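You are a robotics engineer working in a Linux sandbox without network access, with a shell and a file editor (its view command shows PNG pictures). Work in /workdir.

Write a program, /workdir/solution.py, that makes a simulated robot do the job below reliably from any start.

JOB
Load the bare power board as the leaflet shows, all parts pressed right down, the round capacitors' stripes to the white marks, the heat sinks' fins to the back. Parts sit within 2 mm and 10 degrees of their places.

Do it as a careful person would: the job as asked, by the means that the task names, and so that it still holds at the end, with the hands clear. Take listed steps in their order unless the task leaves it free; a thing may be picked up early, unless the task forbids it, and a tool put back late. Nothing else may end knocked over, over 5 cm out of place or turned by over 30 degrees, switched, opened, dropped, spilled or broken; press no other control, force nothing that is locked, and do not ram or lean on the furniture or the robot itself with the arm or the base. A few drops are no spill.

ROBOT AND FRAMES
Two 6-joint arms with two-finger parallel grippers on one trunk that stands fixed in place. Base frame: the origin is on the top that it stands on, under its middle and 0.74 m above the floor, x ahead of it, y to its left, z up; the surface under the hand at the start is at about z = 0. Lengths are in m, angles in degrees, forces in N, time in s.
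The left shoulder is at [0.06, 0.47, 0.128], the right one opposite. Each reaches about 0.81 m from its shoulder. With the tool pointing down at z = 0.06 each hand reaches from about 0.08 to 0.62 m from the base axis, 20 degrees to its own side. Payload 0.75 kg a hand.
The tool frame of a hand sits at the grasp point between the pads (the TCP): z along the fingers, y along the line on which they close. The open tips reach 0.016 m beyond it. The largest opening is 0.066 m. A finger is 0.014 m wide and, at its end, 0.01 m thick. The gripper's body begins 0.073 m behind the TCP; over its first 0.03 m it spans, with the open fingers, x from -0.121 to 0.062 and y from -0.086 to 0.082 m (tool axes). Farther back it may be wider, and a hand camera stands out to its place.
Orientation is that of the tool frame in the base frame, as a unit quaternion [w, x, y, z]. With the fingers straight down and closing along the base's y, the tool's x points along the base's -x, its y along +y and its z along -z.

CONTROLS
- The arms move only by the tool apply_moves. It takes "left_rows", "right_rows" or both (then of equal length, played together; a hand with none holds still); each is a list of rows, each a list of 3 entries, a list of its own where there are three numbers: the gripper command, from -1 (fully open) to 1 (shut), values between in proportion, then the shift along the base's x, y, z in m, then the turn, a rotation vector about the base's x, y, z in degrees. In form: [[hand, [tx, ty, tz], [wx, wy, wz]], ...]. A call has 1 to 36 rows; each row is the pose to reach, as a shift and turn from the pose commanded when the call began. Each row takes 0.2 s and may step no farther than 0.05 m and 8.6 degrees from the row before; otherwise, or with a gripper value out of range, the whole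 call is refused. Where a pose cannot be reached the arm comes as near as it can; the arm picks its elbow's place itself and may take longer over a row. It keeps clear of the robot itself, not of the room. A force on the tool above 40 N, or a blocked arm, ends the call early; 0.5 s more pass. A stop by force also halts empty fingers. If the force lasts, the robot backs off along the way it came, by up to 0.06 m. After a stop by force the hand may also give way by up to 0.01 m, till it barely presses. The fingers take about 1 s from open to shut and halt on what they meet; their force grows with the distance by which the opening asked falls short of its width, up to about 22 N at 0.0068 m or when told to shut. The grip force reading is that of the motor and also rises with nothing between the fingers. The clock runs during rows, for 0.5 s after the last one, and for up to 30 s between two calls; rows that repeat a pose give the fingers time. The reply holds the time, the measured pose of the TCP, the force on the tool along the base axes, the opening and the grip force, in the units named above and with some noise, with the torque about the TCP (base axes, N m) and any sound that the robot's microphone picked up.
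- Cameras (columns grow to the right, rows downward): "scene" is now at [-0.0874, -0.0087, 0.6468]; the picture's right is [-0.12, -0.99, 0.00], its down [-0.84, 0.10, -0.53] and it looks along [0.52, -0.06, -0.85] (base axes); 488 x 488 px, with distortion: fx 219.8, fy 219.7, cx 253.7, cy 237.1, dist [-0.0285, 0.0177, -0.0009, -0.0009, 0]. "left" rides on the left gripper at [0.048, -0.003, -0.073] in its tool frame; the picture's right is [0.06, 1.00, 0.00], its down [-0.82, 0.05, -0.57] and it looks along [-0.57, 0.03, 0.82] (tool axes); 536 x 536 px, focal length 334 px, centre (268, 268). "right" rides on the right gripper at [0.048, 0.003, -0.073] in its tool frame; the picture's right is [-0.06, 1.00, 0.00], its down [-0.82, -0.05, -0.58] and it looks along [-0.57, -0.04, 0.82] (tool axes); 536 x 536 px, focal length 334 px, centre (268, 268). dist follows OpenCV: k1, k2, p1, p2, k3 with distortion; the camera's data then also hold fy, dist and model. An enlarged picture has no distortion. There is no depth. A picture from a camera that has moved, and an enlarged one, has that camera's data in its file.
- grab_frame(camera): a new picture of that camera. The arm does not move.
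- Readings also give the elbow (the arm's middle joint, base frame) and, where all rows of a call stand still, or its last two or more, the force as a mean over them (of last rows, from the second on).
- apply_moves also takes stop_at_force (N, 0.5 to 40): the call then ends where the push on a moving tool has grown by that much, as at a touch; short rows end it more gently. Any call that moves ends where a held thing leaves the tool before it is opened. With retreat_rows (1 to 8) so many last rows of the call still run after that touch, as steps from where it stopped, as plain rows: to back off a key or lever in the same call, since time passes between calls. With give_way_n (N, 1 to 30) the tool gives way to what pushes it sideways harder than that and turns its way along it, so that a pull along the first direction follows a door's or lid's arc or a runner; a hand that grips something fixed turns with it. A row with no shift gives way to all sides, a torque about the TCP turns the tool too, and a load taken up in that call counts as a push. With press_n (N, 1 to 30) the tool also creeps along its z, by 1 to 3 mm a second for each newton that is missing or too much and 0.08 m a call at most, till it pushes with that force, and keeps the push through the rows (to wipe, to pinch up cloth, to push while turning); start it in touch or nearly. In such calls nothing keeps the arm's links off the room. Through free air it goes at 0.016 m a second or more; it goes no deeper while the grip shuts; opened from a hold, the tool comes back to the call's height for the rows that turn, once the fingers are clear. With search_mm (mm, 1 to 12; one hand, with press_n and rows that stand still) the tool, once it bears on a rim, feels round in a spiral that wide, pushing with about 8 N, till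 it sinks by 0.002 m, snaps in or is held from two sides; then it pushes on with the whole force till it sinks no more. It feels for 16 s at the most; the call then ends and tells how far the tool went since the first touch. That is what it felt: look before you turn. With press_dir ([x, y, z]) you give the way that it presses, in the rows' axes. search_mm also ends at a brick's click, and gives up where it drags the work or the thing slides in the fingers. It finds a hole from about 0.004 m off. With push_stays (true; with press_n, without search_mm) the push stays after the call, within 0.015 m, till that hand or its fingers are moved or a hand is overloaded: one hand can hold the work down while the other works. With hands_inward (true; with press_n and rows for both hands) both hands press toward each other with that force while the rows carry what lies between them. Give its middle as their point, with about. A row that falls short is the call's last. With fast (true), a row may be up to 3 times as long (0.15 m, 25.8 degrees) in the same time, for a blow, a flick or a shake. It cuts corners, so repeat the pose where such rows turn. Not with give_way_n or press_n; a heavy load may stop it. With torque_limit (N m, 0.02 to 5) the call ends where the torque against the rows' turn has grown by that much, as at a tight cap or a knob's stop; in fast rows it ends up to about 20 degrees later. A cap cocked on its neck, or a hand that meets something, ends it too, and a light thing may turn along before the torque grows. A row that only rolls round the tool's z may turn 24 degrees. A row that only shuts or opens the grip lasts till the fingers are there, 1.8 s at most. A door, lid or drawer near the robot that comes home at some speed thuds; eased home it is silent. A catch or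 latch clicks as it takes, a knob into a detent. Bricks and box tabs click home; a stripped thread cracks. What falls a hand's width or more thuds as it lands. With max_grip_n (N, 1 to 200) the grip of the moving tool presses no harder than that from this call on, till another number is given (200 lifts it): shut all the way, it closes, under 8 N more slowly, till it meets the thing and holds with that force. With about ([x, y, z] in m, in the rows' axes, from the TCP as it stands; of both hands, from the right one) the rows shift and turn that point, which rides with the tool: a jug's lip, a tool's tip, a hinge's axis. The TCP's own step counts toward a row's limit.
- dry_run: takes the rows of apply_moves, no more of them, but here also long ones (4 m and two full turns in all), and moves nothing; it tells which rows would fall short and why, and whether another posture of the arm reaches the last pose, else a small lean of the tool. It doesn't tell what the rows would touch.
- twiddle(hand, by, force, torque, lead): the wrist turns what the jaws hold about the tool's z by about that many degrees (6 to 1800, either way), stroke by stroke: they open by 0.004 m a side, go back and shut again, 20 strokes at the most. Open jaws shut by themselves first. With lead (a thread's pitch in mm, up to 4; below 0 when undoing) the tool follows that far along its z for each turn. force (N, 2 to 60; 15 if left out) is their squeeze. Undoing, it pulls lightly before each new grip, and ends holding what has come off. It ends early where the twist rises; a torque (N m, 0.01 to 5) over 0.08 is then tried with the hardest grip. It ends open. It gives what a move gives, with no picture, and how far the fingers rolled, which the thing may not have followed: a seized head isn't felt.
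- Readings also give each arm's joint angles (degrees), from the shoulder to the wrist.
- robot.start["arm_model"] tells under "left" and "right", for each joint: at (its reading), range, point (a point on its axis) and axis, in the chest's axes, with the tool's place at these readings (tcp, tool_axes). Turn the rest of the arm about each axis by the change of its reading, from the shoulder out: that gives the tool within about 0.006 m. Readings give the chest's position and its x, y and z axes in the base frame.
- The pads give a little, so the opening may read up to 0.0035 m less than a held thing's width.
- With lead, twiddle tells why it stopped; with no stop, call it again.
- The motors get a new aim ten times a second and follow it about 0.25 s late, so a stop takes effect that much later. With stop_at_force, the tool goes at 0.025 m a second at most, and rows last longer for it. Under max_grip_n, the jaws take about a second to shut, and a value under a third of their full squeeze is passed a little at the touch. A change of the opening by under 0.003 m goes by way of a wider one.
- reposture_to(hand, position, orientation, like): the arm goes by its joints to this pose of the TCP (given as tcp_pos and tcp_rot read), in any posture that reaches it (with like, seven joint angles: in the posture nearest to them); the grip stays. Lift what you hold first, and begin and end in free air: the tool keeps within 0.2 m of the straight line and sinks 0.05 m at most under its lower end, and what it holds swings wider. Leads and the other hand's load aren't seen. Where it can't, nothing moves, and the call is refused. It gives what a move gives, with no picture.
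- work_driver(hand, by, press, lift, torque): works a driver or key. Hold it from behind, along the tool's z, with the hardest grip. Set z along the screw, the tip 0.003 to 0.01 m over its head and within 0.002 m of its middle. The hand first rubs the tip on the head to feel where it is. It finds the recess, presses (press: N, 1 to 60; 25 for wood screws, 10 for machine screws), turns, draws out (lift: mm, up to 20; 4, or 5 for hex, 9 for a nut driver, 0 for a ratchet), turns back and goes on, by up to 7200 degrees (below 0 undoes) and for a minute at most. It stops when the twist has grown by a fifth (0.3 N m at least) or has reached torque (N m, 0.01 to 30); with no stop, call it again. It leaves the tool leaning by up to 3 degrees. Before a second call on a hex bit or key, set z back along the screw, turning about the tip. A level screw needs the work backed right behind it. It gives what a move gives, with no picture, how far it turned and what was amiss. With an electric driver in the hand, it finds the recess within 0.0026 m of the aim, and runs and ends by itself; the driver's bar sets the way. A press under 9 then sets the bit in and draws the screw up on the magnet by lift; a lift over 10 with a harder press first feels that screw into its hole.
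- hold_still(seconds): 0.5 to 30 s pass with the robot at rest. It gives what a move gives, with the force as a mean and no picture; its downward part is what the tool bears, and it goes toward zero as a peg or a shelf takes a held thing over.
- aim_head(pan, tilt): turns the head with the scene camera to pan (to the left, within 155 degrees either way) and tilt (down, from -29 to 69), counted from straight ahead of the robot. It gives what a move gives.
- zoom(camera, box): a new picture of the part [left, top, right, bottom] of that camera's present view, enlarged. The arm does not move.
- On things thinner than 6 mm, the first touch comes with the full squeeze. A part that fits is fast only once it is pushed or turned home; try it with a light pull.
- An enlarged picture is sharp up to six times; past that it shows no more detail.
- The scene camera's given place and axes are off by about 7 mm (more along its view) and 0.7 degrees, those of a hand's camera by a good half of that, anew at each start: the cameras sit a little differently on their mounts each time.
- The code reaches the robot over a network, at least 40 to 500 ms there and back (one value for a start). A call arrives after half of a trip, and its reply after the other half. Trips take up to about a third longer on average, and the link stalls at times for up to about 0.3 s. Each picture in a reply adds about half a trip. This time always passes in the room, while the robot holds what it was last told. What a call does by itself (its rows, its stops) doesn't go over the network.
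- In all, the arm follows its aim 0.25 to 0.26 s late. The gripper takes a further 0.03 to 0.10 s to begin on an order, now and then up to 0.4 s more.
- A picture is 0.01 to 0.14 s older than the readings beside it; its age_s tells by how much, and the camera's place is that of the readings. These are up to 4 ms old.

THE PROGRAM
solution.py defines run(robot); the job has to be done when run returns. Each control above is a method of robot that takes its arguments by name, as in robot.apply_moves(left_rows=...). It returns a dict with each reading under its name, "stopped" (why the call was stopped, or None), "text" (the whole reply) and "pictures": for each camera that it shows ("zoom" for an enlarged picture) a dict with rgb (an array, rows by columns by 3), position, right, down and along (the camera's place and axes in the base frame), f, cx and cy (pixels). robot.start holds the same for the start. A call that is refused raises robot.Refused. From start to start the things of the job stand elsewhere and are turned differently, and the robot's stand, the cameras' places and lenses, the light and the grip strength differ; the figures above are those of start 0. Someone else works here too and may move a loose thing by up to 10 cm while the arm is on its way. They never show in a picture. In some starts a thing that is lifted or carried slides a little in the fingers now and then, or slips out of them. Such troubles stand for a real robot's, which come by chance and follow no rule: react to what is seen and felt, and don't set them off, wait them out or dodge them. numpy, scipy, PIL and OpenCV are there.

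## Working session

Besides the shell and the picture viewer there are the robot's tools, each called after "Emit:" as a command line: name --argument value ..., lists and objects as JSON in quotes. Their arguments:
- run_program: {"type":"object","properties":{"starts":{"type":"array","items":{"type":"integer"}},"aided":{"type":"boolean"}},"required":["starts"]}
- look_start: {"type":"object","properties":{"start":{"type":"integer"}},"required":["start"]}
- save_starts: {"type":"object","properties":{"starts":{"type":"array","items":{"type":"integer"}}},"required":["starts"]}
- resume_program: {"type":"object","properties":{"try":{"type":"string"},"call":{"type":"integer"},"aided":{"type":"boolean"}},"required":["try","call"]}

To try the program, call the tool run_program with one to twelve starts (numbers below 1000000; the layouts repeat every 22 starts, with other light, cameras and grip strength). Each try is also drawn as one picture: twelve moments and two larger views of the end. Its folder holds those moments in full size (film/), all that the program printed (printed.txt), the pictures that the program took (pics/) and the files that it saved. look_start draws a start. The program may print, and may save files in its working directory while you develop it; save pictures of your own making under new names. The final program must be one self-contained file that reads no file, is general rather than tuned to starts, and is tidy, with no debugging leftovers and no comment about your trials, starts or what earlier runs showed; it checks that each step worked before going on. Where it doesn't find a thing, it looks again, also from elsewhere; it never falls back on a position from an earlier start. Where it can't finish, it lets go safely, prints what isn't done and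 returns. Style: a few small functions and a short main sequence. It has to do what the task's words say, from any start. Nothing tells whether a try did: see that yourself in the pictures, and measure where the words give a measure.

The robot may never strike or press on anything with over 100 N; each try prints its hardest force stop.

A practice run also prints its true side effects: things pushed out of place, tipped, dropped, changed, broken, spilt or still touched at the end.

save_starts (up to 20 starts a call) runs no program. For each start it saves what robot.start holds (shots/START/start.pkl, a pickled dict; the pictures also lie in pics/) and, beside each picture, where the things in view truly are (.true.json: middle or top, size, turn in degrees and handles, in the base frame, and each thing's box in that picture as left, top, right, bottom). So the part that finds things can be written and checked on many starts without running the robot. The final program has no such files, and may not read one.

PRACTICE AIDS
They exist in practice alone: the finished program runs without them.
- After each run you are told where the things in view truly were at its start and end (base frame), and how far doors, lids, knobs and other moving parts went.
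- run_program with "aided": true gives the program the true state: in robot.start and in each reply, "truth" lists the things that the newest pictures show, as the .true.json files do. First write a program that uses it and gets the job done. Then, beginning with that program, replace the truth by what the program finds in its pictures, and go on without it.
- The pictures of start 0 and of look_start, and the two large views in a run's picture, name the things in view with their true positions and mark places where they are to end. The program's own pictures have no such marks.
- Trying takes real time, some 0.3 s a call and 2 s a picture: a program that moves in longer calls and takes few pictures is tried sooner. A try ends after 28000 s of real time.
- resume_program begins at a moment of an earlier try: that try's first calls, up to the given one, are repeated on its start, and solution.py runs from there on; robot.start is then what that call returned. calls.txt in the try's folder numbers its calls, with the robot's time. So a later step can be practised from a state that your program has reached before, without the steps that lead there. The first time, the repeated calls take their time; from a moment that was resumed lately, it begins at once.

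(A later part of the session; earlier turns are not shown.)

```bash
cd /workdir; cat src/20_vision.py src/25_board.py
```

```text
# ---------------------------------------------------------------- fitting shapes to pictures

HUES = {"yellow": (50, 10, 0.45), "orange": (20, 9, 0.55), "copper": (22, 12, 0.4), "red": (2, 9, 0.47),
        "brown": (12, 14, 0.27), "blue": (224, 16, 0.3), "teal": (177, 14, 0.42), "green": (135, 20, 0.36),
        "foam": (352, 24, 0.15), "board": (32, 9, 0.5)}
UNEVEN = ("ceramic", "copper", "hollow", "metal", "pin")


def soft(x):
    return 0.5 + 0.5 * np.tanh(x)


def sample(image, pixels):
    """Values of an image at an array of (column, row) positions."""
    flat = pixels.astype(np.float32).reshape(len(pixels), -1, 2)
    return cv2.remap(image, flat, None, cv2.INTER_LINEAR).reshape(pixels.shape[:-1] + image.shape[2:])


def likeness(hsv, colour):
    """How well pixels agree with a named colour, from 0 to 1."""
    hue, saturation, value = np.moveaxis(hsv, -1, 0)
    if colour in HUES:
        middle, spread, least = HUES[colour]
        off = (hue - middle + 180) % 360 - 180
        return np.exp(-0.5 * (off / spread) ** 4) * soft((saturation - least) / 0.08)
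    grey = soft((0.33 - saturation * np.minimum(1, value / 0.2)) / 0.06)
    if colour == "black":
        return grey * soft((0.42 - value) / 0.1)
    if colour == "white":
        return grey * soft((value - 0.27) / 0.07)
    return grey if colour in ("ceramic", "metal") else np.ones_like(hue)


def colour_gain(hsv, colour):
    """Evidence per mm2: a bright colour speaks for a shape, a grey can only speak against it."""
    return 0.1 * (likeness(hsv, colour) - (0.45 if colour in HUES else 1))


class View:
    """A picture with its camera's pose and the convex things known to block its sight."""

    def __init__(self, rgb, focal, centre, camera, screens=()):
        self.rgb, self.focal, self.centre = rgb, focal, np.array(centre)
        self.camera, self.screens = camera, list(screens)

    @property
    def eye(self):
        return self.camera[:3, 3]

    def moved(self, T):
        return View(self.rgb, self.focal, self.centre, T @ self.camera, [s.at(T) for s in self.screens])

    def project(self, points):
        local = (points - self.eye) @ self.camera[:3, :3]
        return self.centre + self.focal * local[..., :2] / np.maximum(local[..., 2:], 1e-3)

    def rays(self, pixels):
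        flat = (np.asarray(pixels, float) - self.centre) / self.focal
        return unit(np.insert(flat, 2, 1, axis=-1) @ self.camera[:3, :3].T)

    def on_level(self, pixels, height):
        rays = self.rays(pixels)
        return self.eye + rays * (height - self.eye[2]) / np.minimum(rays[..., 2:], -1e-3)

    def shows(self, points, margin=3):
        pixels = self.project(points)
        inside = ((pixels > margin) & (pixels < len(self.rgb) - 1 - margin)).all(-1)
        return inside & ~blocked(points, self.eye, self.screens) if self.screens else inside

    def flattened(self, image, frame, step, half):
        """An image of this view laid on the frame's x-y plane: a square of 2 half + 1 pixels about its origin."""
        lens = np.array([[self.focal, 0, self.centre[0]], [0, self.focal, self.centre[1]], [0, 0, 1]])
        grid = np.array([[step, 0, -step * half], [0, step, -step * half], [0, 0, 0], [0, 0, 1]])
        return cv2.warpPerspective(image, lens @ (inv(self.camera) @ frame @ grid)[:3], (2 * half + 1,) * 2,
                                   flags=cv2.INTER_LINEAR | cv2.WARP_INVERSE_MAP, borderMode=cv2.BORDER_REPLICATE)

    @property
    @lru_cache(maxsize=4)
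    def hsv(self):
        return cv2.cvtColor(cv2.GaussianBlur(self.rgb.astype(np.float32) / 255, (0, 0), 1), cv2.COLOR_RGB2HSV)

    @property
    @lru_cache(maxsize=4)
    def slopes(self):
        """Column and row derivatives of log colour, scaled so that a step reads as its height."""
        log = cv2.GaussianBlur(np.log(self.rgb.astype(np.float32) + 25), (0, 0), 1.1)
        return [cv2.Sobel(log, -1, *order, scale=0.25) for order in ((1, 0), (0, 1))]

    @property
    @lru_cache(maxsize=4)
    def paleness(self):
        return cv2.GaussianBlur(np.log(self.rgb[..., 2].astype(np.float32) + 25), (0, 0), 0.7)

    def contrast(self, pixels, normals):
        """Strength of the edges that run across the normals."""
        dx, dy = (sample(s, pixels) for s in self.slopes)
        nx, ny = normals[..., :1].astype(np.float32), normals[..., 1:].astype(np.float32)
        across, along = dx * nx + dy * ny, dx * ny - dy * nx
        return np.sqrt(np.maximum(np.einsum("...c,...c", across, across) - 3 * np.einsum("...c,...c", along, along), 0))


def support(contrast):
    return contrast ** 2 / (contrast ** 2 + 0.06 ** 2)


def probe(view, points, tangents, reach, steps=10):
    """Pixels on short lines across the given edges, the lines' directions in the picture and in space."""
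    pixels = view.project(points)
    along = unit(view.project(points + 0.1 * tangents) - pixels)
    normals = along[:, ::-1] * (-1, 1)
    scale = view.focal / ((points - view.eye) @ view.camera[:3, 2])
    offsets = np.linspace(-reach, reach, 2 * steps + 1)
    lines = pixels[:, None] + normals[:, None] * (scale[:, None] * offsets)[..., None]
    flat = (pixels - view.centre) / view.focal
    ways = np.c_[normals, -(normals * flat).sum(1)] @ view.camera[:3, :3].T
    return lines, normals, ways


def best_peak(profiles, reach, quality):
    """Offset and merit of the best peak of each profile, the nearer ones being preferred."""
    offsets = np.linspace(-reach, reach, profiles.shape[1])
    left, middle, right = profiles[:, :-2], profiles[:, 1:-1], profiles[:, 2:]
    merit = quality(middle) * ((middle >= left) & (middle > right)) * np.exp(-2 * (offsets[1:-1] / reach) ** 2)
    row, k = np.arange(len(profiles)), merit.argmax(1)
    bend = np.minimum((left - 2 * middle + right)[row, k], -1e-6)
    fine = np.clip(0.5 * (left - right)[row, k] / bend, -0.5, 0.5)
    return offsets[k + 1] + fine * (offsets[1] - offsets[0]), merit[row, k]


def solve_step(jacobian, offsets, weights, scale, stiffness, pull):
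    """A robust Gauss-Newton step; the prior has the given stiffness and wants the step `pull`."""
    x = np.zeros(jacobian.shape[1])
    for _ in range(3):
        w = weights / (1 + ((offsets - jacobian @ x) / scale) ** 2)
        x = np.linalg.solve(jacobian.T @ (jacobian * w[:, None]) + stiffness,
                            jacobian.T @ (w * offsets) + stiffness @ pull)
    return x


def shown_edges(shape, T, view):
    points, tangents, weights = shape.edges_from(apply(inv(T), view.eye))
    keep = view.shows(apply(T, points))
    return points[keep], tangents[keep], weights[keep]


def trust(degrees, mm, axes=np.eye(3)):
    """The stiffness of a prior pose that may be off by so much about and along each of the axes."""
    axes = np.kron(np.eye(2), axes)
    return axes * 0.4 / np.r_[np.ones(3) * degrees * DEG, np.ones(3) * mm] ** 2 @ axes.T


def refine(shape, T, views, reaches=(2.5, 2, 1.5, 1, 0.7, 0.5), stiffness=trust(20, 4.5)):
    """Moves a pose until the shape's edges lie on those in the views."""
    start = T
    for count, reach in enumerate(reaches):
        if count % 2 == 0:
            edges = [shown_edges(shape, T, view) for view in views]
        middle, rows = apply(T, shape.middle), []
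        for view, (points, tangents, weights) in zip(views, edges):
            if len(points):
                points = apply(T, points)
                lines, normals, ways = probe(view, points, tangents @ T[:3, :3].T, reach)
                offsets, merit = best_peak(shape.signal(view, lines, normals), reach,
                                           lambda c: support(c) * (0.6 + 0.4 * np.tanh(c / 0.4)))
                rows.append(np.c_[cross(points - middle, ways), ways, offsets, merit * weights])
        if not rows:
            break
        rows = np.concatenate(rows)
        pull = np.r_[rotvec(start @ inv(T)), apply(start, shape.middle) - middle]
        x = solve_step(rows[:, :6], rows[:, 6], rows[:, 7], reach / 2.5, stiffness, pull)
        T = shift(x[3:]) @ turn(x[:3], middle) @ T
    return T


def edge_merit(shape, T, view, reach=0.55):
    """The shape's edge points that should show in a view, their weights and how clearly they do."""
    points, tangents, weights = shown_edges(shape, T, view)
    if not len(points):
        return points, weights, weights
    lines, normals, _ = probe(view, apply(T, points), tangents @ T[:3, :3].T, reach, 5)
    return points, weights, best_peak(shape.signal(view, lines, normals), reach, support)[1]


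def face_evidence(shape, T, view, edges):
    """Faces should have their colours, and the plain ones no edges but the shape's own."""
    points, areas, colours = shape.faces_from(apply(inv(T), view.eye))
    points = apply(T, points)
    areas, pixels = areas * view.shows(points), view.project(points)
    column, row = pixels.round().astype(int).clip(0, len(view.rgb) - 1).T
    apart = cdist(pixels, view.project(apply(T, edges))).min(1) * norm(T[:3, 3] - view.eye) / view.focal
    busy = (apart > 1.2) * support(norm(np.c_[view.slopes[0][row, column], view.slopes[1][row, column]], axis=1) / 1.5)
    return sum(areas[colours == k] @ (colour_gain(view.hsv[row, column], c) - 0.5 * busy * (c not in UNEVEN))[colours == k]
               for k, c in enumerate(shape.colours))


def judge(shape, T, views):
    """The evidence that the shape has this pose, and the share of its edges that are seen."""
    score, found, total = 0.0, 0.0, 1e-6
    for view in views:
        points, weights, merit = edge_merit(shape, T, view)
        if len(points):
            score += weights @ (merit - 0.35) + face_evidence(shape, T, view, points)
            found, total = found + weights @ merit, total + weights.sum()
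    return score, found / total


@lru_cache(maxsize=None)
def templates(shape):
    """Sparse outlines and colours of a shape from all sides, for the coarse search."""
    def spread(weights, count):
        return np.searchsorted(np.cumsum(weights), (np.arange(count) + 0.5) / count * weights.sum())

    result = []
    for sight in directions(200):
        R, eye = facing(sight).T, shape.middle - 200 * sight
        points, tangents, weights = shape.edges_from(eye)
        spots, areas, colours = shape.faces_from(eye)
        i, j = spread(weights, 56), spread(areas, 20)
        local = (np.r_[points[i], spots[j]] - shape.middle) @ R.T
        flat = (local[:, 0] + 1j * local[:, 1]) / (1 + local[:, 2] / 200)
        heading = tangents[i] @ R.T
        result.append((R, flat, np.arctan2(heading[:, 0], -heading[:, 1]), colours[j], weights.sum(), areas.sum()))
    return [np.array(column) for column in zip(*result)]


def evidence_maps(shape, view, frame, size):
    """Edge evidence in 12 directions, then colour evidence, on a 1 mm grid in the frame's x-y plane."""
    flat = View(view.flattened(view.rgb, frame, 0.2, 5 * size + 2), 1, (0, 0), frame)
    dx, dy = flat.slopes
    xx, yy, xy = (dx * dx).sum(-1), (dy * dy).sum(-1), (dx * dy).sum(-1)
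    strength = support(np.sqrt(np.hypot(xx - yy, 2 * xy)) / 1.5)
    heading = np.arctan2(2 * xy, xx - yy)
    maps = []
    for angle in np.arange(12) * np.pi / 6:
        match = cv2.blur(strength * np.exp(4 * (np.cos(heading - angle) - 1)), (2, 2))
        near = cv2.dilate(match, np.ones((5, 5)))[2::5, 2::5]
        maps.append(0.5 * near + 0.5 * cv2.dilate(near, cv2.getStructuringElement(cv2.MORPH_CROSS, (3, 3))))
    maps += [colour_gain(flat.hsv[2::5, 2::5], colour) * 5 + 0.5 for colour in shape.colours]
    return (np.array(maps).clip(0, 1) * 255).astype(np.uint8)


def guesses(shape, view, place, slack, count):
    """The likeliest rough poses of a shape whose middle appears within slack of a place."""
    frame = pose(facing(unit(place - view.eye)), place)
    size = int(shape.radius * 1.1 + slack + 2)
    maps = evidence_maps(shape, view, frame, size)
    windows = np.lib.stride_tricks.sliding_window_view(maps, (2 * slack + 1,) * 2, axis=(1, 2))
    rotations, flat, heading, colours, length, area = templates(shape)
    found = []
    for angle in np.arange(30) * np.pi / 15:
        at = flat * np.exp(1j * angle) + (size - slack) * (1 + 1j)
        layer = np.c_[np.round((heading + angle) / np.pi * 12).astype(int) % 12, colours + 12]
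        values = windows[layer, at.imag.round().astype(int), at.real.round().astype(int)].reshape(*at.shape, -1)
        edge = values[:, :56].sum(1, dtype=np.uint16) / np.float32(56 * 255)
        tint = values[:, 56:].sum(1, dtype=np.uint16) / np.float32(20 * 255)
        score = (edge - 0.42) * length[:, None] + (tint - 0.5) / 5 * area[:, None]
        for k in np.argsort(-score.max(1))[:12]:
            row, column = divmod(score[k].argmax(), 2 * slack + 1)
            T = frame @ pose(spin(2, angle) @ rotations[k], (column - slack, row - slack, 0)) @ shift(-shape.middle)
            found.append((score[k].max(), T))
    return distinct(shape, found, count, 20 * DEG, 4)


def distinct(shape, scored, count, angle, distance):
    """The best poses of (score, pose) pairs, without near copies."""
    chosen = []
    for _, T in sorted(scored, key=lambda pair: -pair[0]):
        if not any(np.sum(T[:3, :3] * (U @ twin)[:3, :3]) > 1 + 2 * np.cos(angle)
                   and norm(apply(T, shape.middle) - apply(U, shape.middle)) < distance
                   for U in chosen for twin in twins(shape)):
            chosen.append(T)
            if len(chosen) == count:
                break
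    return chosen


@lru_cache(maxsize=None)
def twins(shape):
    """The turns that leave a shape looking the same."""
    if shape is SHAPES["fuse"]:
        return [turn(a * X) @ turn(b * Z) for a in np.arange(12) * np.pi / 6 for b in (0, np.pi)]
    return [np.eye(4)] + [turn(np.pi * Z)] * all(shape is not SHAPES[name] for name in ("heat sink", *CANS))


@lru_cache(maxsize=None)
def lookalikes(shape):
    """The turns that leave a shape's body in about the same space."""
    if round_axis(shape) == 2:
        turns = [spin(0, a) @ spin(2, b) for a in (0, np.pi) for b in np.arange(12) * np.pi / 6]
    else:
        turns = [R for R in Rotation.create_group("O").as_matrix() if abs(abs(R) @ shape.half - shape.half).max() < 3.6]
    return distinct(shape, [(0, pose(R, shape.middle - R @ shape.middle)) for R in turns], 24, 0.1, 1)


Fit = namedtuple("Fit", "score share pose")


def score_of(fit):
    return fit.score


def convincing(fit):
    return fit.score > 8 and fit.share > 0.53


def best_fit(shape, starts, views, **options):
    poses = [refine(shape, T, views, **options) for T in starts]
    return max((Fit(*judge(shape, T, views), T) for T in poses), key=score_of)


def best_way_round(shape, fit, views):
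    """Tries a fitted shape the other ways round in which it fills about the same space."""
    starts = [fit.pose @ other for other in lookalikes(shape)]
    return max(fit, best_fit(shape, starts, views, reaches=(1.5, 1.5, 1.2, 1, 1, 0.7, 0.7, 0.5)), key=score_of)


def laid_flat(shape, T):
    """The nearest pose in which one of the shape's axes is upright."""
    k = abs(T[2, :3]).argmax()
    axis = T[:3, k] * np.sign(T[2, k])
    return turn(unit(cross(axis, Z)) * np.arccos(min(axis[2], 1)), apply(T, shape.middle)) @ T


def spot_fit(shape, views, place, slack, count, starts=()):
    """The best of so many tries at fitting a shape near a place."""
    rough = guesses(shape, views[-1], place, slack, count)
    flat = distinct(shape, [(-k, laid_flat(shape, T)) for k, T in enumerate(rough)], count // 2, 8 * DEG, 2)
    return best_fit(shape, [*starts, *rough, *flat], views)


def locate(shape, views, place, slack, starts=()):
    """The pose of a shape that lies near a place, whichever way up it is."""
    return by_stripe(shape, best_way_round(shape, spot_fit(shape, views, place, slack, 12, starts), views), views)


def promising(shape, poses, moves, view, count):
    """Of all the poses shifted by all the moves, those whose edges lie best on the picture's."""
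    scored = []
    for T in poses:
        points, tangents, weights = shown_edges(shape, T, view)
        if len(points):
            lines, normals, ways = probe(view, apply(T, points), tangents @ T[:3, :3].T, 9, 60)
            profiles = cv2.dilate(support(view.contrast(lines, normals[:, None])), np.ones((1, 5)))
            crossings = (ways @ moves.T / 0.15 + 60).round().astype(int).clip(0, 120)
            scores = weights @ (np.take_along_axis(profiles, crossings, 1) - 0.45)
            scored += [(scores[k], shift(moves[k]) @ T) for k in np.argsort(-scores)[:15]]
    return distinct(shape, scored, count, 5 * DEG, 1.5)


def follow_up(shape, T, view, turns, plane, stiffness):
    """The fit of a shape that is still at a pose, or was turned and then shifted a little in a plane."""
    moves = np.array(list(product(np.arange(-6, 6.1, 0.6), repeat=2))) @ plane
    stayed = best_fit(shape, [T], [view], stiffness=stiffness)
    starts = promising(shape, [turned @ T for turned in turns], moves, view, 5)
    moved = best_fit(shape, [T, *starts], [view], reaches=(1.5, 1.2, 1, 0.8, 0.6, 0.5), stiffness=stiffness)
    return moved if moved.score > stayed.score + 3 else stayed


def stripe_angle(shape, T, view):
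    """How far round a can's top its stripe is from where this pose has it; zero if that does not show."""
    angles = np.arange(-180, 180, 5) * DEG
    ring = apply(T, spin(2, angles)[:, :, 0] * 0.78 * shape.half[0] + 2 * shape.half[2] * Z)
    if round_axis(shape) != 2 or unit(view.eye - ring[0]) @ T[:3, 2] < 0.5 or not view.shows(ring).all():
        return 0.0
    pale = np.log(sample(view.rgb, view.project(ring)).min(1) + 25.0)
    weights = (pale - np.median(pale)).clip(0) ** 2
    direction = weights @ np.exp(1j * angles)
    return np.angle(direction) if abs(direction) > max(0.3, 0.7 * weights.sum()) else 0.0


def by_stripe(shape, fit, views):
    """A can's fit turned to where a view shows its stripe."""
    for view in views:
        angle = stripe_angle(shape, fit.pose, view)
        if abs(angle) > 12 * DEG:
            note("stripe", angle / DEG)
            return best_fit(shape, [fit.pose @ turn(angle * Z)], views, reaches=(1, 0.7, 0.5), stiffness=trust(6, 1))
    return fit
# ---------------------------------------------------------------- the board

BOARD_TOP = 37.5
Slot = namedtuple("Slot", "name x y z", defaults=[0.0])
SLOTS = [Slot("fuse", -57, -69, 6.1), Slot("fuse cover", -57, -69),
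         Slot("output header", 98, -69), Slot("mains header", -106, -69),
         Slot("bridge rectifier", -100, 64), Slot("relay", 2, -30),
         Slot("mains capacitor", -48, -30), Slot("mains capacitor", -2, -69),
         Slot("ring choke", 52, -30), Slot("line choke", -98, -30),
         Slot("output capacitor", 60, 17), Slot("output capacitor", 100, 17), Slot("output capacitor", 100, -30),
         Slot("standby transformer", 45, -69), Slot("main transformer", 6, 17),
         Slot("heat sink", -37, 64), Slot("heat sink", 38, 64),
         Slot("reservoir capacitor", -100, 17), Slot("reservoir capacitor", -52, 17)]
RAILS = [box(x, (-95, 95), (-38, 5)) for x in ((-140, -122), (118, 136))]
HOLDER = [box((-146, 143), (-99, 99), (-38, -26)), box((-124, 120), (-90, 90), (-38, 0)), *RAILS]
CLIPS = [box(x, (-73.5, -64.5), (0, 8.4)) for x in ((-73.5, -66.5), (-47.5, -40.5))]


class Print:
    """The white outlines on the board, in the board's frame: x to its right, y to its back."""
    middle = np.zeros(3)

    def __init__(self):
        rows = []
        for slot in SLOTS[2:]:
            shape = SHAPES[slot.name]
            centre, (a, b) = np.r_[shape.middle[:2] + slot[1:3], 0], shape.half[:2] + 0.7
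            if slot.name in CANS:
                angles = np.arange(85 * DEG, 275 * DEG, 2 / a)
                rows += [np.r_[centre + a * R[:, 0], R[:, 1]] for R in spin(2, angles)]
            else:
                for along, across, length, offset in ((X, Y, a, b), (Y, X, b, a)):
                    rows += [np.r_[centre + t * along + side * offset * across, along]
                             for side in (-1, 1) for t in np.linspace(2 - length, length - 2, int(length))]
        self.points, self.tangents = np.hsplit(np.array(rows), 2)

    def edges_from(self, eye):
        return self.points, self.tangents, np.full(len(self.points), 2.0)

    @staticmethod
    def signal(view, lines, normals):
        """How much paler each pixel is than both its sides."""
        side = normals[:, None] * max(2.0, view.focal / (view.eye[2] - BOARD_TOP) * 0.9)
        flanks = np.maximum(sample(view.paleness, lines + side), sample(view.paleness, lines - side))
        return np.maximum(sample(view.paleness, lines) - flanks, 0)


PRINT = Print()


def fit_print(T, view, reaches, stiffness):
    T = refine(PRINT, T, [view], reaches, stiffness)
    _, weights, merit = edge_merit(PRINT, T, view, 0.8)
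    return Fit(weights @ (merit - 0.3), weights @ merit / (weights.sum() + 1), T)


def search_print(view, centre, span, headings):
    """The board's pose, sought within a span about a centre and at the given headings."""
    frame = shift((*centre[:2], BOARD_TOP))
    flat = cv2.morphologyEx(view.flattened(view.paleness, frame, 0.5, 2 * span + 300), cv2.MORPH_TOPHAT, np.ones((7, 7)))
    hsv = view.flattened(view.hsv, frame, 2, span // 2 + 75)
    lines = cv2.resize(support(flat / 3), hsv.shape[:2], interpolation=cv2.INTER_AREA)
    lines *= cv2.blur(likeness(hsv, "board"), (7, 7)) + 0.1
    lines = cv2.GaussianBlur(lines, (0, 0), 1) - cv2.GaussianBlur(lines, (0, 0), 4)
    peaks = []
    for heading, scale in product(headings, (0.93, 1, 1.07)):
        template = np.zeros((150, 150), np.float32)
        column, row, _ = (PRINT.points @ spin(2, heading).T * scale / 2 + 75).round().astype(int).clip(0, 149).T
        np.add.at(template, (row, column), 1)
        _, score, _, place = cv2.minMaxLoc(cv2.matchTemplate(lines, template, cv2.TM_CCORR))
        middle = np.r_[centre[:2] + 2 * np.array(place) - span, BOARD_TOP]
        peaks.append((score, pose(spin(2, heading), view.eye + (middle - view.eye) / scale)))
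    fits = [fit_print(T, view, (8, 8, 6, 5, 4, 3, 2, 1.5, 1, 1), trust(36, 20))
            for _, T in sorted(peaks, key=lambda peak: -peak[0])[:4]]
    return max(fits, key=score_of)
```

```bash
cd /workdir; cat src/30_arm.py src/35_rig.py src/40_calibrate.py
```

```text
# ---------------------------------------------------------------- one arm

SHOULDERS = {"left": (60, 470, 128.35), "right": (60, -470, 128.35)}
UPPER_ARM, FOREARM, HAND = np.array([59.55, 0, 300]), 300.0, 200.0
LOWEST = np.array([-165, -95, 10, -165, 14, -165]) * DEG
HIGHEST = np.array([165, 66, 170, 165, 121, 165]) * DEG
GIVE = np.array([0.14, 0.13, 0.13, 1.0, 0.9, 1.0]) * DEG / 1000
SAG = np.array([1, 1, 1, 0.7, 0.3, 1])
FRICTION = np.array([0.17, 0.23, 0.2, 0.12, 0.2, 0.1]) * DEG
LOAD_FRICTION = np.array([0, 0.5, 0.5, 0.1, 0.1, 0.1])
TIP, PAD, WIDEST = np.array([3.4, 0, 16]), np.array([3.4, 0, 12.5]), 66.0


def chain(q):
    """The poses of upper arm, forearm and tool, from the shoulder."""
    waist = spin(2, q[..., 0])
    upper = waist @ spin(1, q[..., 1])
    fore = waist @ spin(1, q[..., 1] + q[..., 2] - np.pi / 2)
    tool = fore @ spin(0, q[..., 3]) @ spin(1, q[..., 4]) @ spin(0, q[..., 5]) @ spin(1, np.pi / 2)
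    elbow = upper @ UPPER_ARM
    return pose(upper), pose(fore, elbow), pose(tool, elbow + FOREARM * fore[..., 0] + HAND * tool[..., 2])


def angles_for(T):
    """Joint angles for tool poses given from the shoulder."""
    wrist, upper = T[..., :3, 3] - HAND * T[..., :3, 2], norm(UPPER_ARM)
    reach, crook = norm(wrist, axis=-1), np.arctan2(UPPER_ARM[0], UPPER_ARM[2])
    waist = np.arctan2(wrist[..., 1], wrist[..., 0])
    raised = np.arccos(np.clip((upper ** 2 + reach ** 2 - FOREARM ** 2) / (2 * upper * reach), -1, 1))
    shoulder = np.arccos(wrist[..., 2] / reach) - raised - crook
    elbow = np.arccos(np.clip((reach ** 2 - upper ** 2 - FOREARM ** 2) / (2 * upper * FOREARM), -1, 1)) + crook
    fore = spin(2, waist) @ spin(1, shoulder + elbow - np.pi / 2)
    N = np.swapaxes(fore, -1, -2) @ T[..., :3, :3] @ spin(1, -np.pi / 2)
    return np.stack([waist, shoulder, elbow, np.arctan2(N[..., 1, 0], -N[..., 2, 0]),
                     np.arccos(np.clip(N[..., 0, 0], -1, 1)), np.arctan2(N[..., 0, 1], N[..., 0, 2])], -1)


def leeway(q):
    """How far joint angles are from their limits; the elbow keeps clear of the stretched arm."""
    return np.minimum(q - LOWEST - [0, 0, 22 * DEG, 0, 0, 0], HIGHEST - q).min(-1)


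def give(q, push=np.zeros(3)):
    """How far the joints' aims must lead them to bear the arm's weight and a push of the tool (N)."""
    def energy(angles):
        _, fore, tool = chain(angles)
        weights = 8.3 * fore[..., 2, 3] + 4.2 * apply(fore, FOREARM * X)[..., 2] + 9.3 * apply(tool, (-15, 0, -118))[..., 2]
        return SAG * weights + apply(tool, TIP) @ push

    return GIVE * (energy(q[..., None, :] + 1e-5 * np.eye(6)) - energy(q[..., None, :])) / 1e-5


def finger_ring(side, width, depth):
    """The corners of a finger's cross-section at a distance from its tip."""
    inner, outer = width / 2 + 0.1 * depth, width / 2 + 1.7 + 0.48 * min(depth, 70)
    back, front = -5.4 - 0.356 * min(depth, 70), 5.4 + 0.287 * min(depth, 70)
    return TIP + [(x, side * y, -depth) for x, y in ((back, inner), (front, inner), (front, outer), (back, outer))]


@lru_cache(maxsize=None)
def fingers(width):
    return [Solid(np.concatenate([finger_ring(side, width, d) for d in (0, 70, 89)])) for side in (-1, 1)]


PALM = [box((-22, 22), (-86, 86), (-103, -73)), box((-40, 40), (-40, 40), (-225, -100)),
        box((20, 72), (-18, 18), (-110, -64)), box((-122, -20), (-32, 32), (-158, -86))]
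PALM_POINTS = np.concatenate([
    list(product(*[np.linspace(a, b, int((b - a) / 55) + 2) for a, b in zip(s.corners.min(0), s.corners.max(0))]))
    for s in PALM])
LIMBS = [box((-40, 75), (-45, 45), (0, 330)), box((-35, 300), (-35, 35), (-35, 35))]
LIMB_POINTS = [np.array(list(product((-40, 75), (-45, 45), np.linspace(130, 330, 5)))),
               np.array(list(product(np.linspace(-35, 300, 8), (-35, 35), (-35, 35))))]


@lru_cache(maxsize=None)
def hand_points(width):
    """Points on the outside of a hand with this opening, closest together at the finger tips."""
    rings = np.array([finger_ring(1, width, d) for d in (0, 3, 6, 10, 14, 19, 25, 33, 43, 56, 72)])
    finger = np.concatenate([rings.reshape(-1, 3), (rings[::2, 0] + rings[::2, 1]) / 2, (rings[:, 2] + rings[:, 3]) / 2])
    return np.concatenate([finger * (1, -1, 1), finger, PALM_POINTS])


def hand_solids(width):
    return fingers(width) + PALM


def camera_pose(picture):
    axes = Rotation.from_matrix(np.stack([picture[k] for k in ("right", "down", "along")], 1))
    return pose(axes.as_matrix(), 1000 * picture["position"])


class Arm:
    """What is known of an arm: its readings, its commanded pose, its errors and what it holds."""

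    def __init__(self, name, start):
        self.name, self.shoulder = name, shift(SHOULDERS[name])
        self.read(start)
        picture = start["pictures"][name]
        self.focal, self.pixels = picture["f"], len(picture["rgb"])
        self.given_mount = inv(self.nominal(self.q)) @ camera_pose(picture)
        self.set_errors(np.zeros(18))
        self.guess_aim()
        self.opening, self.load = WIDEST, None

    def read(self, reply):
        self.readings = reply[f"{self.name}_joint angles"]
        angles = np.delete(self.readings, 2) * DEG
        T = self.nominal(angles * (-1, 1, 1, -1, 1, -1) if self.name == "left" else angles)
        T[:3, 3] = 1000 * np.array(reply[f"{self.name}_tcp_pos"])
        self.q = self.nominal_angles(T)
        self.width = 1000 * reply[f"{self.name}_gripper_width"]
        self.force = np.array(reply[f"{self.name}_contact_force"])

    def set_errors(self, errors):
        """Six joint offsets, then small moves of the camera's mount and of the arm's foot."""
        self.errors, self.offsets = errors, errors[:6]
        self.mount = self.given_mount @ nudge(errors[6:12])
        self.foot = self.shoulder @ nudge(errors[12:])

    def nominal(self, q):
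        return self.shoulder @ chain(q)[2]

    def nominal_angles(self, T):
        return angles_for(inv(self.shoulder) @ T)

    def tool(self, q=None):
        """Where the tool truly is at these joint readings."""
        return self.foot @ chain((self.q if q is None else q) + self.offsets)[2]

    def solve(self, T):
        return angles_for(inv(self.foot) @ T) - self.offsets

    def miss(self, T):
        """How far the finger tips are from where this pose has them."""
        return apply(self.tool(), TIP) - apply(T, TIP)

    @property
    def carried(self):
        """The load as it lies in the room."""
        return Part(self.load.name, self.tool() @ self.load.pose)

    @property
    def gap(self):
        return round(self.width if self.load else self.opening)

    def points(self, q):
        """Points on the outside of the arm and its load."""
        upper, fore, tool = (self.foot @ T for T in chain(q + self.offsets))
        load = [apply(tool @ self.load.pose, self.load.shape.hull.corners)] if self.load else []
        return np.concatenate([apply(upper, LIMB_POINTS[0]), apply(fore, LIMB_POINTS[1]),
                               apply(tool, hand_points(self.gap)), *load], -2)

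    def solids(self, q=None, with_load=True):
        upper, fore, tool = (self.foot @ T for T in chain((self.q if q is None else q) + self.offsets))
        load = [self.load.shape.hull.at(tool @ self.load.pose)] if self.load and with_load else []
        return [LIMBS[0].at(upper), LIMBS[1].at(fore), *[s.at(tool) for s in hand_solids(self.gap)], *load]

    def room(self, q, solids, enough):
        """How far the arm and its load keep from the solids, and the hand from its own upper arm."""
        upper, _, tool = chain(q + self.offsets)
        own = clearance(apply(inv(upper) @ tool, PALM_POINTS), LIMBS[:1], enough) + 12
        return np.minimum(clearance(self.points(q), solids, enough).min(-1), own.min(-1))

    def aims_along(self, path, push=np.zeros(3)):
        """Joint aims that lead the joints along a path, against weight and friction."""
        senses, sense, lead = [], np.zeros(6), give(path, push)
        for step in np.diff(path, axis=0, prepend=[self.q]):
            sense = np.where(abs(step) > 0.03 * DEG, np.sign(step), sense)
            senses.append(sense)
        return path + lead + senses * (FRICTION + LOAD_FRICTION * abs(lead))

    def guess_aim(self):
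        """For when the robot has set the commanded pose itself."""
        self.aim, self.aim_known = self.nominal(self.q + give(self.q, -self.force)), False
# ---------------------------------------------------------------- moving and looking

def octagon(middle, radius, height):
    corners = spin(2, (np.arange(8) + 0.5) * np.pi / 4)[:, :, 0] * radius / np.cos(np.pi / 8)
    return Solid(np.r_[corners, corners + height * Z] + (*middle[:2], 0))


FIXTURES = [box((-2000, 2000), (-2000, 2000), (-500, 0)), octagon((0, 0), 60, 70),
            box((-120, 30), (-30, 30), (0, 900)),
            *[octagon(foot, *size) for foot in SHOULDERS.values() for size in ((102, 20), (60, 165))]]
KEEP_OUT = [Solid(lathe([(120, 0), (120, 80), (85, 100)], "", at=(*foot[:2], 0), sides=16).corners)
            for foot in SHOULDERS.values()]
DOWNWARD, NEVER = spin(1, np.pi), 1e6


def spaced(arm, waypoints):
    """Joint angles along waypoints in equal steps of about one row each."""
    corners = np.array([arm.q, *waypoints])
    fine = np.concatenate([np.linspace(a, b, 25) for a, b in zip(corners, corners[1:])])
    T = arm.nominal(fine)
    steps = np.maximum(norm(np.diff(T[:, :3, 3], axis=0), axis=1) / 40, norm(rotvec(T[1:] @ inv(T[:-1])), axis=1) / (7 * DEG))
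    return fine, np.r_[0, np.cumsum(np.maximum(steps, abs(np.diff(fine, axis=0)).max(1) / (12 * DEG)))]


def eased(count):
    """Shares of a way at each row, starting and ending gently."""
    speeds = np.minimum(1, np.minimum(np.arange(1, count + 1), np.arange(count, 0, -1)) / 2.5)
    return np.cumsum(speeds) / speeds.sum()


class Rig:
    """The robot's two arms and cameras."""

    def __init__(self, robot):
        self.robot = robot
        self.arms = [Arm(name, robot.start) for name in SHOULDERS]

    def other(self, arm):
        return self.arms[arm is self.arms[0]]

    def read(self, reply):
        for arm in self.arms:
            arm.read(reply)

    def relax(self, arm):
        """Commands the pose that the arm has: that ends any push and makes the commanded pose known."""
        T = arm.nominal(arm.q + give(arm.q))
        with suppress(self.robot.Refused):
            self.read(self.robot.reposture_to(
                hand=arm.name, position=(T[:3, 3] / 1000).tolist(), like=list(arm.readings),
                orientation=np.roll(Rotation.from_matrix(T[:3, :3]).as_quat(), 1).tolist()))
            arm.aim, arm.aim_known = T, True

    def send(self, poses, **options):
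        """One call that plays commanded poses; tells why it was stopped, if it was."""
        rows = {f"{arm.name}_rows": [[1 - 2 * arm.opening / WIDEST, ((T[:3, 3] - arm.aim[:3, 3]) / 1000).tolist(),
                                      (rotvec(T @ inv(arm.aim)) / DEG).tolist()] for T in Ts]
                for arm, Ts in poses.items()}
        try:
            reply = self.robot.apply_moves(**rows, **options)
        except self.robot.Refused as refusal:
            raise Trouble(f"a move was refused ({refusal})") from None
        self.read(reply)
        note("reply", reply)
        for arm, Ts in poses.items():
            arm.aim = Ts[-1]
        for arm in self.arms if reply["stopped"] else poses if options else []:
            arm.guess_aim()
            self.relax(arm)
        for arm in self.arms:
            if arm.load and arm.width < 0.5:
                part, arm.load = arm.carried, None
                raise Lost(part, "has slipped out of the fingers")
        return reply["stopped"]

    def play(self, poses):
        """Plays commanded poses, with more rows put in where a step is too long."""
        tracks = np.stack([[arm.aim, *Ts] for arm, Ts in poses.items()], 1)
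        rows = []
        for a, b in zip(tracks, tracks[1:]):
            spins, shifts = rotvec(b @ inv(a)), (b - a)[:, :3, 3]
            count = int(max(norm(spins, axis=1).max() / (8.5 * DEG), norm(shifts, axis=1).max() / 49)) + 1
            rows += [pose(Rotation.from_rotvec(spins * t).as_matrix() @ a[:, :3, :3], a[:, :3, 3] + shifts * t)
                     for t in np.arange(1, count + 1) / count]
        for chunk in np.array_split(np.array(rows), (len(rows) + 35) // 36):
            stopped = self.send(dict(zip(poses, np.swapaxes(chunk, 0, 1))))
            if stopped:
                raise Trouble(f"a move was stopped ({stopped})")

    def follow(self, routes):
        """Leads arms through their joint waypoints together."""
        for arm in routes:
            if not arm.aim_known:
                self.relax(arm)
        ways = {arm: spaced(arm, waypoints) for arm, waypoints in routes.items()}
        shares, poses = eased(int(max(length[-1] for _, length in ways.values()) + 2.5)), {}
        for arm, (fine, length) in ways.items():
            path = np.stack([np.interp(shares * length[-1], length, column) for column in fine.T], 1)
            poses[arm] = arm.nominal(arm.aims_along(path))
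        self.play(poses)
        for arm, waypoints in routes.items():
            miss = arm.miss(arm.tool(waypoints[-1]))
            if norm(miss) > 7:
                note("missed", arm.name, miss, arm.q / DEG, waypoints[-1] / DEG)
                self.relax(arm)
            if norm(miss) > 25:
                raise Trouble(f"the {arm.name} arm did not arrive")

    def step(self, arm, T, push=np.zeros(3)):
        """A short straight move of the tool; joints that are nearly there are left alone."""
        here = arm.tool()
        spin_by, shift_by = rotvec(T @ inv(here)), (T - here)[:3, 3]
        count = int(max(norm(shift_by) / 12, norm(spin_by) / (4 * DEG))) + 1
        path = arm.solve(np.array([shift(shift_by * t) @ turn(spin_by * t, here[:3, 3]) @ here for t in eased(count)]))
        if leeway(path).min() < min(leeway(arm.q), 0) - 8 * DEG:
            raise DeadEnd(f"a step is out of the {arm.name} arm's reach")
        path = np.where(abs(path - arm.q).max(0) > 0.05 * DEG, path, arm.q)
        self.play({arm: arm.nominal(arm.aims_along(path, push))})

    def settle(self, arm, T, within, tries):
        """Steps until the finger tips are within a distance (one, or one for each axis) of their place."""
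        for _ in range(tries):
            if norm(arm.miss(T) / within) < 1:
                break
            self.step(arm, T)

    def press(self, arm, force, **options):
        """Pushes straight down for a moment."""
        self.send({arm: [arm.aim] * (2 if options else 9)}, press_n=force, press_dir=[0, 0, -1], **options)

    def grip(self, arm, opening):
        """Sets the opening, with the arm aimed where it is so that it does not creep on."""
        arm.opening = float(np.clip(opening, 0, WIDEST))
        self.play({arm: [arm.nominal(arm.q + give(arm.q))]})

    def look(self, arm, at=None, span=70.0):
        """A picture of the arm's camera; about a point, it is enlarged to show a span of mm."""
        if at is None:
            picture = self.robot.grab_frame(camera=arm.name)["pictures"][arm.name]
            given = camera_pose(picture)
        else:
            size, local = arm.pixels, apply(inv(arm.tool() @ arm.mount), at)
            half = np.clip(arm.focal * span / local[2], size / 6, size - 2) / 2
            centre = np.clip(arm.focal * local[:2] / local[2] + size / 2, half, size - half)
            picture = self.robot.zoom(camera=arm.name, box=np.r_[centre - half, centre + half].tolist())
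            picture = picture["pictures"]["zoom"]
            given = camera_pose(picture)
        arm.q = arm.nominal_angles(given @ inv(arm.given_mount))
        screens = [s.at(arm.tool()) for s in fingers(round(arm.width))] + self.other(arm).solids(with_load=False)
        return View(picture["rgb"], picture["f"], (picture["cx"] - 0.5, picture["cy"] - 0.5),
                    arm.tool() @ arm.mount, screens)


def free_along(arm, waypoints, solids, margin):
    """Whether the way keeps its margin, or as much of it as its two ends have."""
    fine, length = spaced(arm, waypoints)
    at = np.linspace(0, length[-1], int(length[-1] * 2.5) + 3)
    path = np.stack([np.interp(at, length, column) for column in fine.T], 1)
    room = arm.room(path, solids, margin + 1)
    needed = np.minimum(margin, np.minimum(room[0] + 4 * at, room[-1] + 4 * at[::-1]) - 1)
    return (room >= needed).all()


def route(arm, goal, solids, margin=18):
    """Joint waypoints to a goal, by way of raised or drawn-in poses if the direct way is not free."""
    def detours(q):
        T = arm.tool(q)
        back = -T[:3, 2]
        moves = [60 * Z, 50 * back, 130 * Z, 60 * back + 80 * Z, 200 * Z]
        options = [arm.solve(shift(move) @ T) for move in moves]
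        options += [q + np.array([0, -a, b, 0, 0, 0]) * DEG for a, b in ((12, 0), (25, 5), (40, 30))]
        return [[]] + [[v] for v in options if leeway(v) > -5 * DEG and abs(v - q).max() < 60 * DEG]

    middle = [[], [np.r_[(arm.q[0] + goal[0]) / 2, -25 * DEG, 90 * DEG, (arm.q[3:] + goal[3:]) / 2]]]
    ways = [a + m + b + [goal] for m in middle for a in detours(arm.q) for b in detours(goal)]
    ways.sort(key=lambda way: norm(np.diff([arm.q, *way], axis=0) * (3, 3, 2, 1, 1, 1), axis=1).sum())
    for way in ways:
        if free_along(arm, way, solids, margin):
            return way
    return None


def effort(arm, q):
    """About how many seconds the way to these joint angles takes."""
    return norm((q - arm.q) * (2.2, 2.2, 1.5, 1.3, 1.3, 1.3), axis=-1)


def strain(q):
    """The cost of a posture near the joints' limits or with the forearm rolled far."""
    room = leeway(q)
    return np.where(room > 0, 2 * np.exp(-abs(room) / (5 * DEG)) + 0.3 * q[..., 3] ** 2 + 0.05 * q[..., 5] ** 2, NEVER)


def viewpoints(arm, target, distances, sights, solids, margin=15):
    """Free joint angles from which the camera sees a target above its fingers, and their lines of sight."""
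    cameras = np.array([pose(facing(sight), target - distance * sight) for distance in distances for sight in sights])
    rolls = pose(spin(2, np.arange(12) * np.pi / 6) @ spin(0, -8 * DEG))
    cameras = (cameras[:, None] @ rolls).reshape(-1, 4, 4)
    q = arm.solve(cameras @ inv(arm.mount))
    good = np.flatnonzero(leeway(q) > 0)
    good = good[arm.room(q[good], solids, margin + 1) > margin]
    return q[good], unit(target - cameras[good, :3, 3])


def downward_sights(steepest, count=200):
    return np.array([-Z] + [s for s in directions(count) if -s[2] > np.cos(steepest * DEG)])


def travel(rig, goals, solids):
    """Brings arms to joint angles by free ways: together if they stay apart, else one after the other."""
    ways = {arm: route(arm, q, solids + rig.other(arm).solids()) for arm, q in goals.items()}
    if None not in ways.values() and (len(ways) == 1 or stay_apart(ways)):
        return rig.follow(ways)
    for arm in sorted(goals, key=lambda arm: ways[arm] is None):
        way = route(arm, goals[arm], solids + rig.other(arm).solids())
        if way is None:
            raise DeadEnd(f"no free way for the {arm.name} arm")
        rig.follow({arm: way})


def stay_apart(ways):
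    paths = []
    for arm, waypoints in ways.items():
        fine, length = spaced(arm, waypoints)
        paths.append(fine[np.searchsorted(length, np.linspace(0, length[-1], 20)).clip(0, len(fine) - 1)])
    first, second = ways
    return all(clearance(first.points(a), second.solids(b)).min() > 15 for a, b in zip(*paths))


def resting(arm):
    side = np.sign(arm.shoulder[1, 3])
    return arm.solve(pose(spin(2, -side * 20 * DEG) @ DOWNWARD, (290, side * 420, 210)))


def park(rig, arm, solids):
    if effort(arm, resting(arm)) > 0.3:
        travel(rig, {arm: resting(arm)}, solids)


def bring(rig, arm, q, solids):
    """Brings an arm to joint angles; the other one withdraws if it is near the way there."""
    other, goals = rig.other(arm), {arm: q}
    if clearance(arm.points(np.linspace(arm.q, q, 6)), other.solids(), 60).min() < 50:
        goals[other] = resting(other)
    travel(rig, goals, solids)


def visit(rig, arm, target, distances, sights, solids):
    """Brings a camera to the handiest of the given viewpoints."""
    options, _ = viewpoints(arm, target, distances, sights, solids)
    if not len(options):
        raise DeadEnd("no viewpoint is in reach")
    arm.opening = WIDEST
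    bring(rig, arm, options[(effort(arm, options) + strain(options)).argmin()], solids)
# ---------------------------------------------------------------- calibrating on the board's print

ERROR_SPREAD = np.r_[np.array([0.7, 0.7, 0.7, 3, 3, 3, 0.4, 0.4, 0.4]) * DEG, 4, 4, 4,
                     np.array([0.3, 0.3, 0.05]) * DEG, 5, 5, 4]
Sighting = namedtuple("Sighting", "arm q points rays")


def board_pose(x, y, heading):
    return pose(spin(2, heading), (x, y, BOARD_TOP))


def heading_of(T):
    return np.arctan2(T[1, 0], T[0, 0])


def sighting(arm, view, fit):
    points, _, merit = edge_merit(PRINT, fit.pose, view, 0.8)
    points = points[merit > 0.5]
    points = points[::len(points) // 16 + 1]
    return Sighting(arm, arm.q, points, unit(apply(inv(view.camera) @ fit.pose, points)))


def fit_errors(arms, sightings, board):
    """Sets the arms' errors to agree with the sightings; gives the board's pose and each one's misfit."""
    def misfits(x):
        for arm, errors in zip(arms, x[3:].reshape(2, -1)):
            arm.set_errors(errors * ERROR_SPREAD)
        T = board_pose(x[0], x[1], x[2] / 100)
        return [(unit(apply(inv(s.arm.tool(s.q) @ s.arm.mount) @ T, s.points)) - s.rays) / 0.003 for s in sightings]

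    start = np.r_[board[:2, 3], 100 * heading_of(board), *[arm.errors / ERROR_SPREAD for arm in arms]]
    x = least_squares(lambda x: np.r_[np.concatenate(misfits(x)).ravel(), x[3:]], start, method="lm").x
    return board_pose(x[0], x[1], x[2] / 100), [norm(m, axis=1).mean() for m in misfits(x)]


def varied(candidates, taken, count, start):
    """Joint angles that differ most from each other, in a short order."""
    weights, chosen = np.array([2, 2, 2, 1.3, 1.6, 0.6]), []
    for _ in range(count):
        chosen.append(candidates[cdist(candidates * weights, (taken + chosen) * weights).min(1).argmax()])
    tours = np.array([[start, *order] for order in permutations(chosen)])
    return list(tours[norm(np.diff(tours, axis=1), axis=2).sum(1).argmin(), 1:])


def find_board(rig, solids):
    """The board's rough pose, from overhead views of one hand or else the other."""
    for arm, y in zip(rig.arms * 2, (60, -60, 220, -220)):
        park(rig, rig.other(arm), solids)
        visit(rig, arm, np.array([340, y, 0]), (340, 300), downward_sights(20), solids)
        fit = search_print(rig.look(arm), np.array([340, y]), 220, np.arange(90) * 4 * DEG)
        if fit.score > 150 and fit.share > 0.5:
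            return board_pose(*fit.pose[:2, 3], heading_of(fit.pose))
    raise Trouble("the board was not found")


def calibrate(rig):
    """Learns both arms' errors from varied views of the board; gives the board's pose."""
    solids = FIXTURES + KEEP_OUT + [LOW_THINGS.at(shift(25 * Z)), *[LEAFLET.at(shift((290, y, 40))) for y in (-230, 230)]]
    board, sightings = find_board(rig, solids), []
    for arm in rig.arms:
        other = rig.other(arm)
        park(rig, other, solids)
        around = solids + other.solids()
        spots = [apply(board, (x, 0, 0)) for x in (-50, 50)]
        options = np.concatenate([viewpoints(arm, spot, (170, 240), downward_sights(42), around, 25)[0] for spot in spots])
        options = options[(abs(options[:, 3]) < 75 * DEG) & (abs(options[:, 5]) < 110 * DEG)]
        for q in varied(options, [options.mean(0)], 7, arm.q):
            travel(rig, {arm: q}, solids)
            view = rig.look(arm)
            fit = search_print(view, board[:2, 3], 44, heading_of(board) + np.arange(-9, 10, 3) * DEG)
            if fit.score > 150 and fit.share > 0.55:
                sightings.append(sighting(arm, view, fit))
                board, misfits = fit_errors(rig.arms, sightings, board)
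    note("calibrated", np.array(misfits), board, *[a.errors / ERROR_SPREAD for a in rig.arms])
    if min(sum(s.arm is arm for s in sightings) for arm in rig.arms) < 5 or max(misfits) > 2.5:
        raise Trouble("the views of the board disagree")
    return board
```

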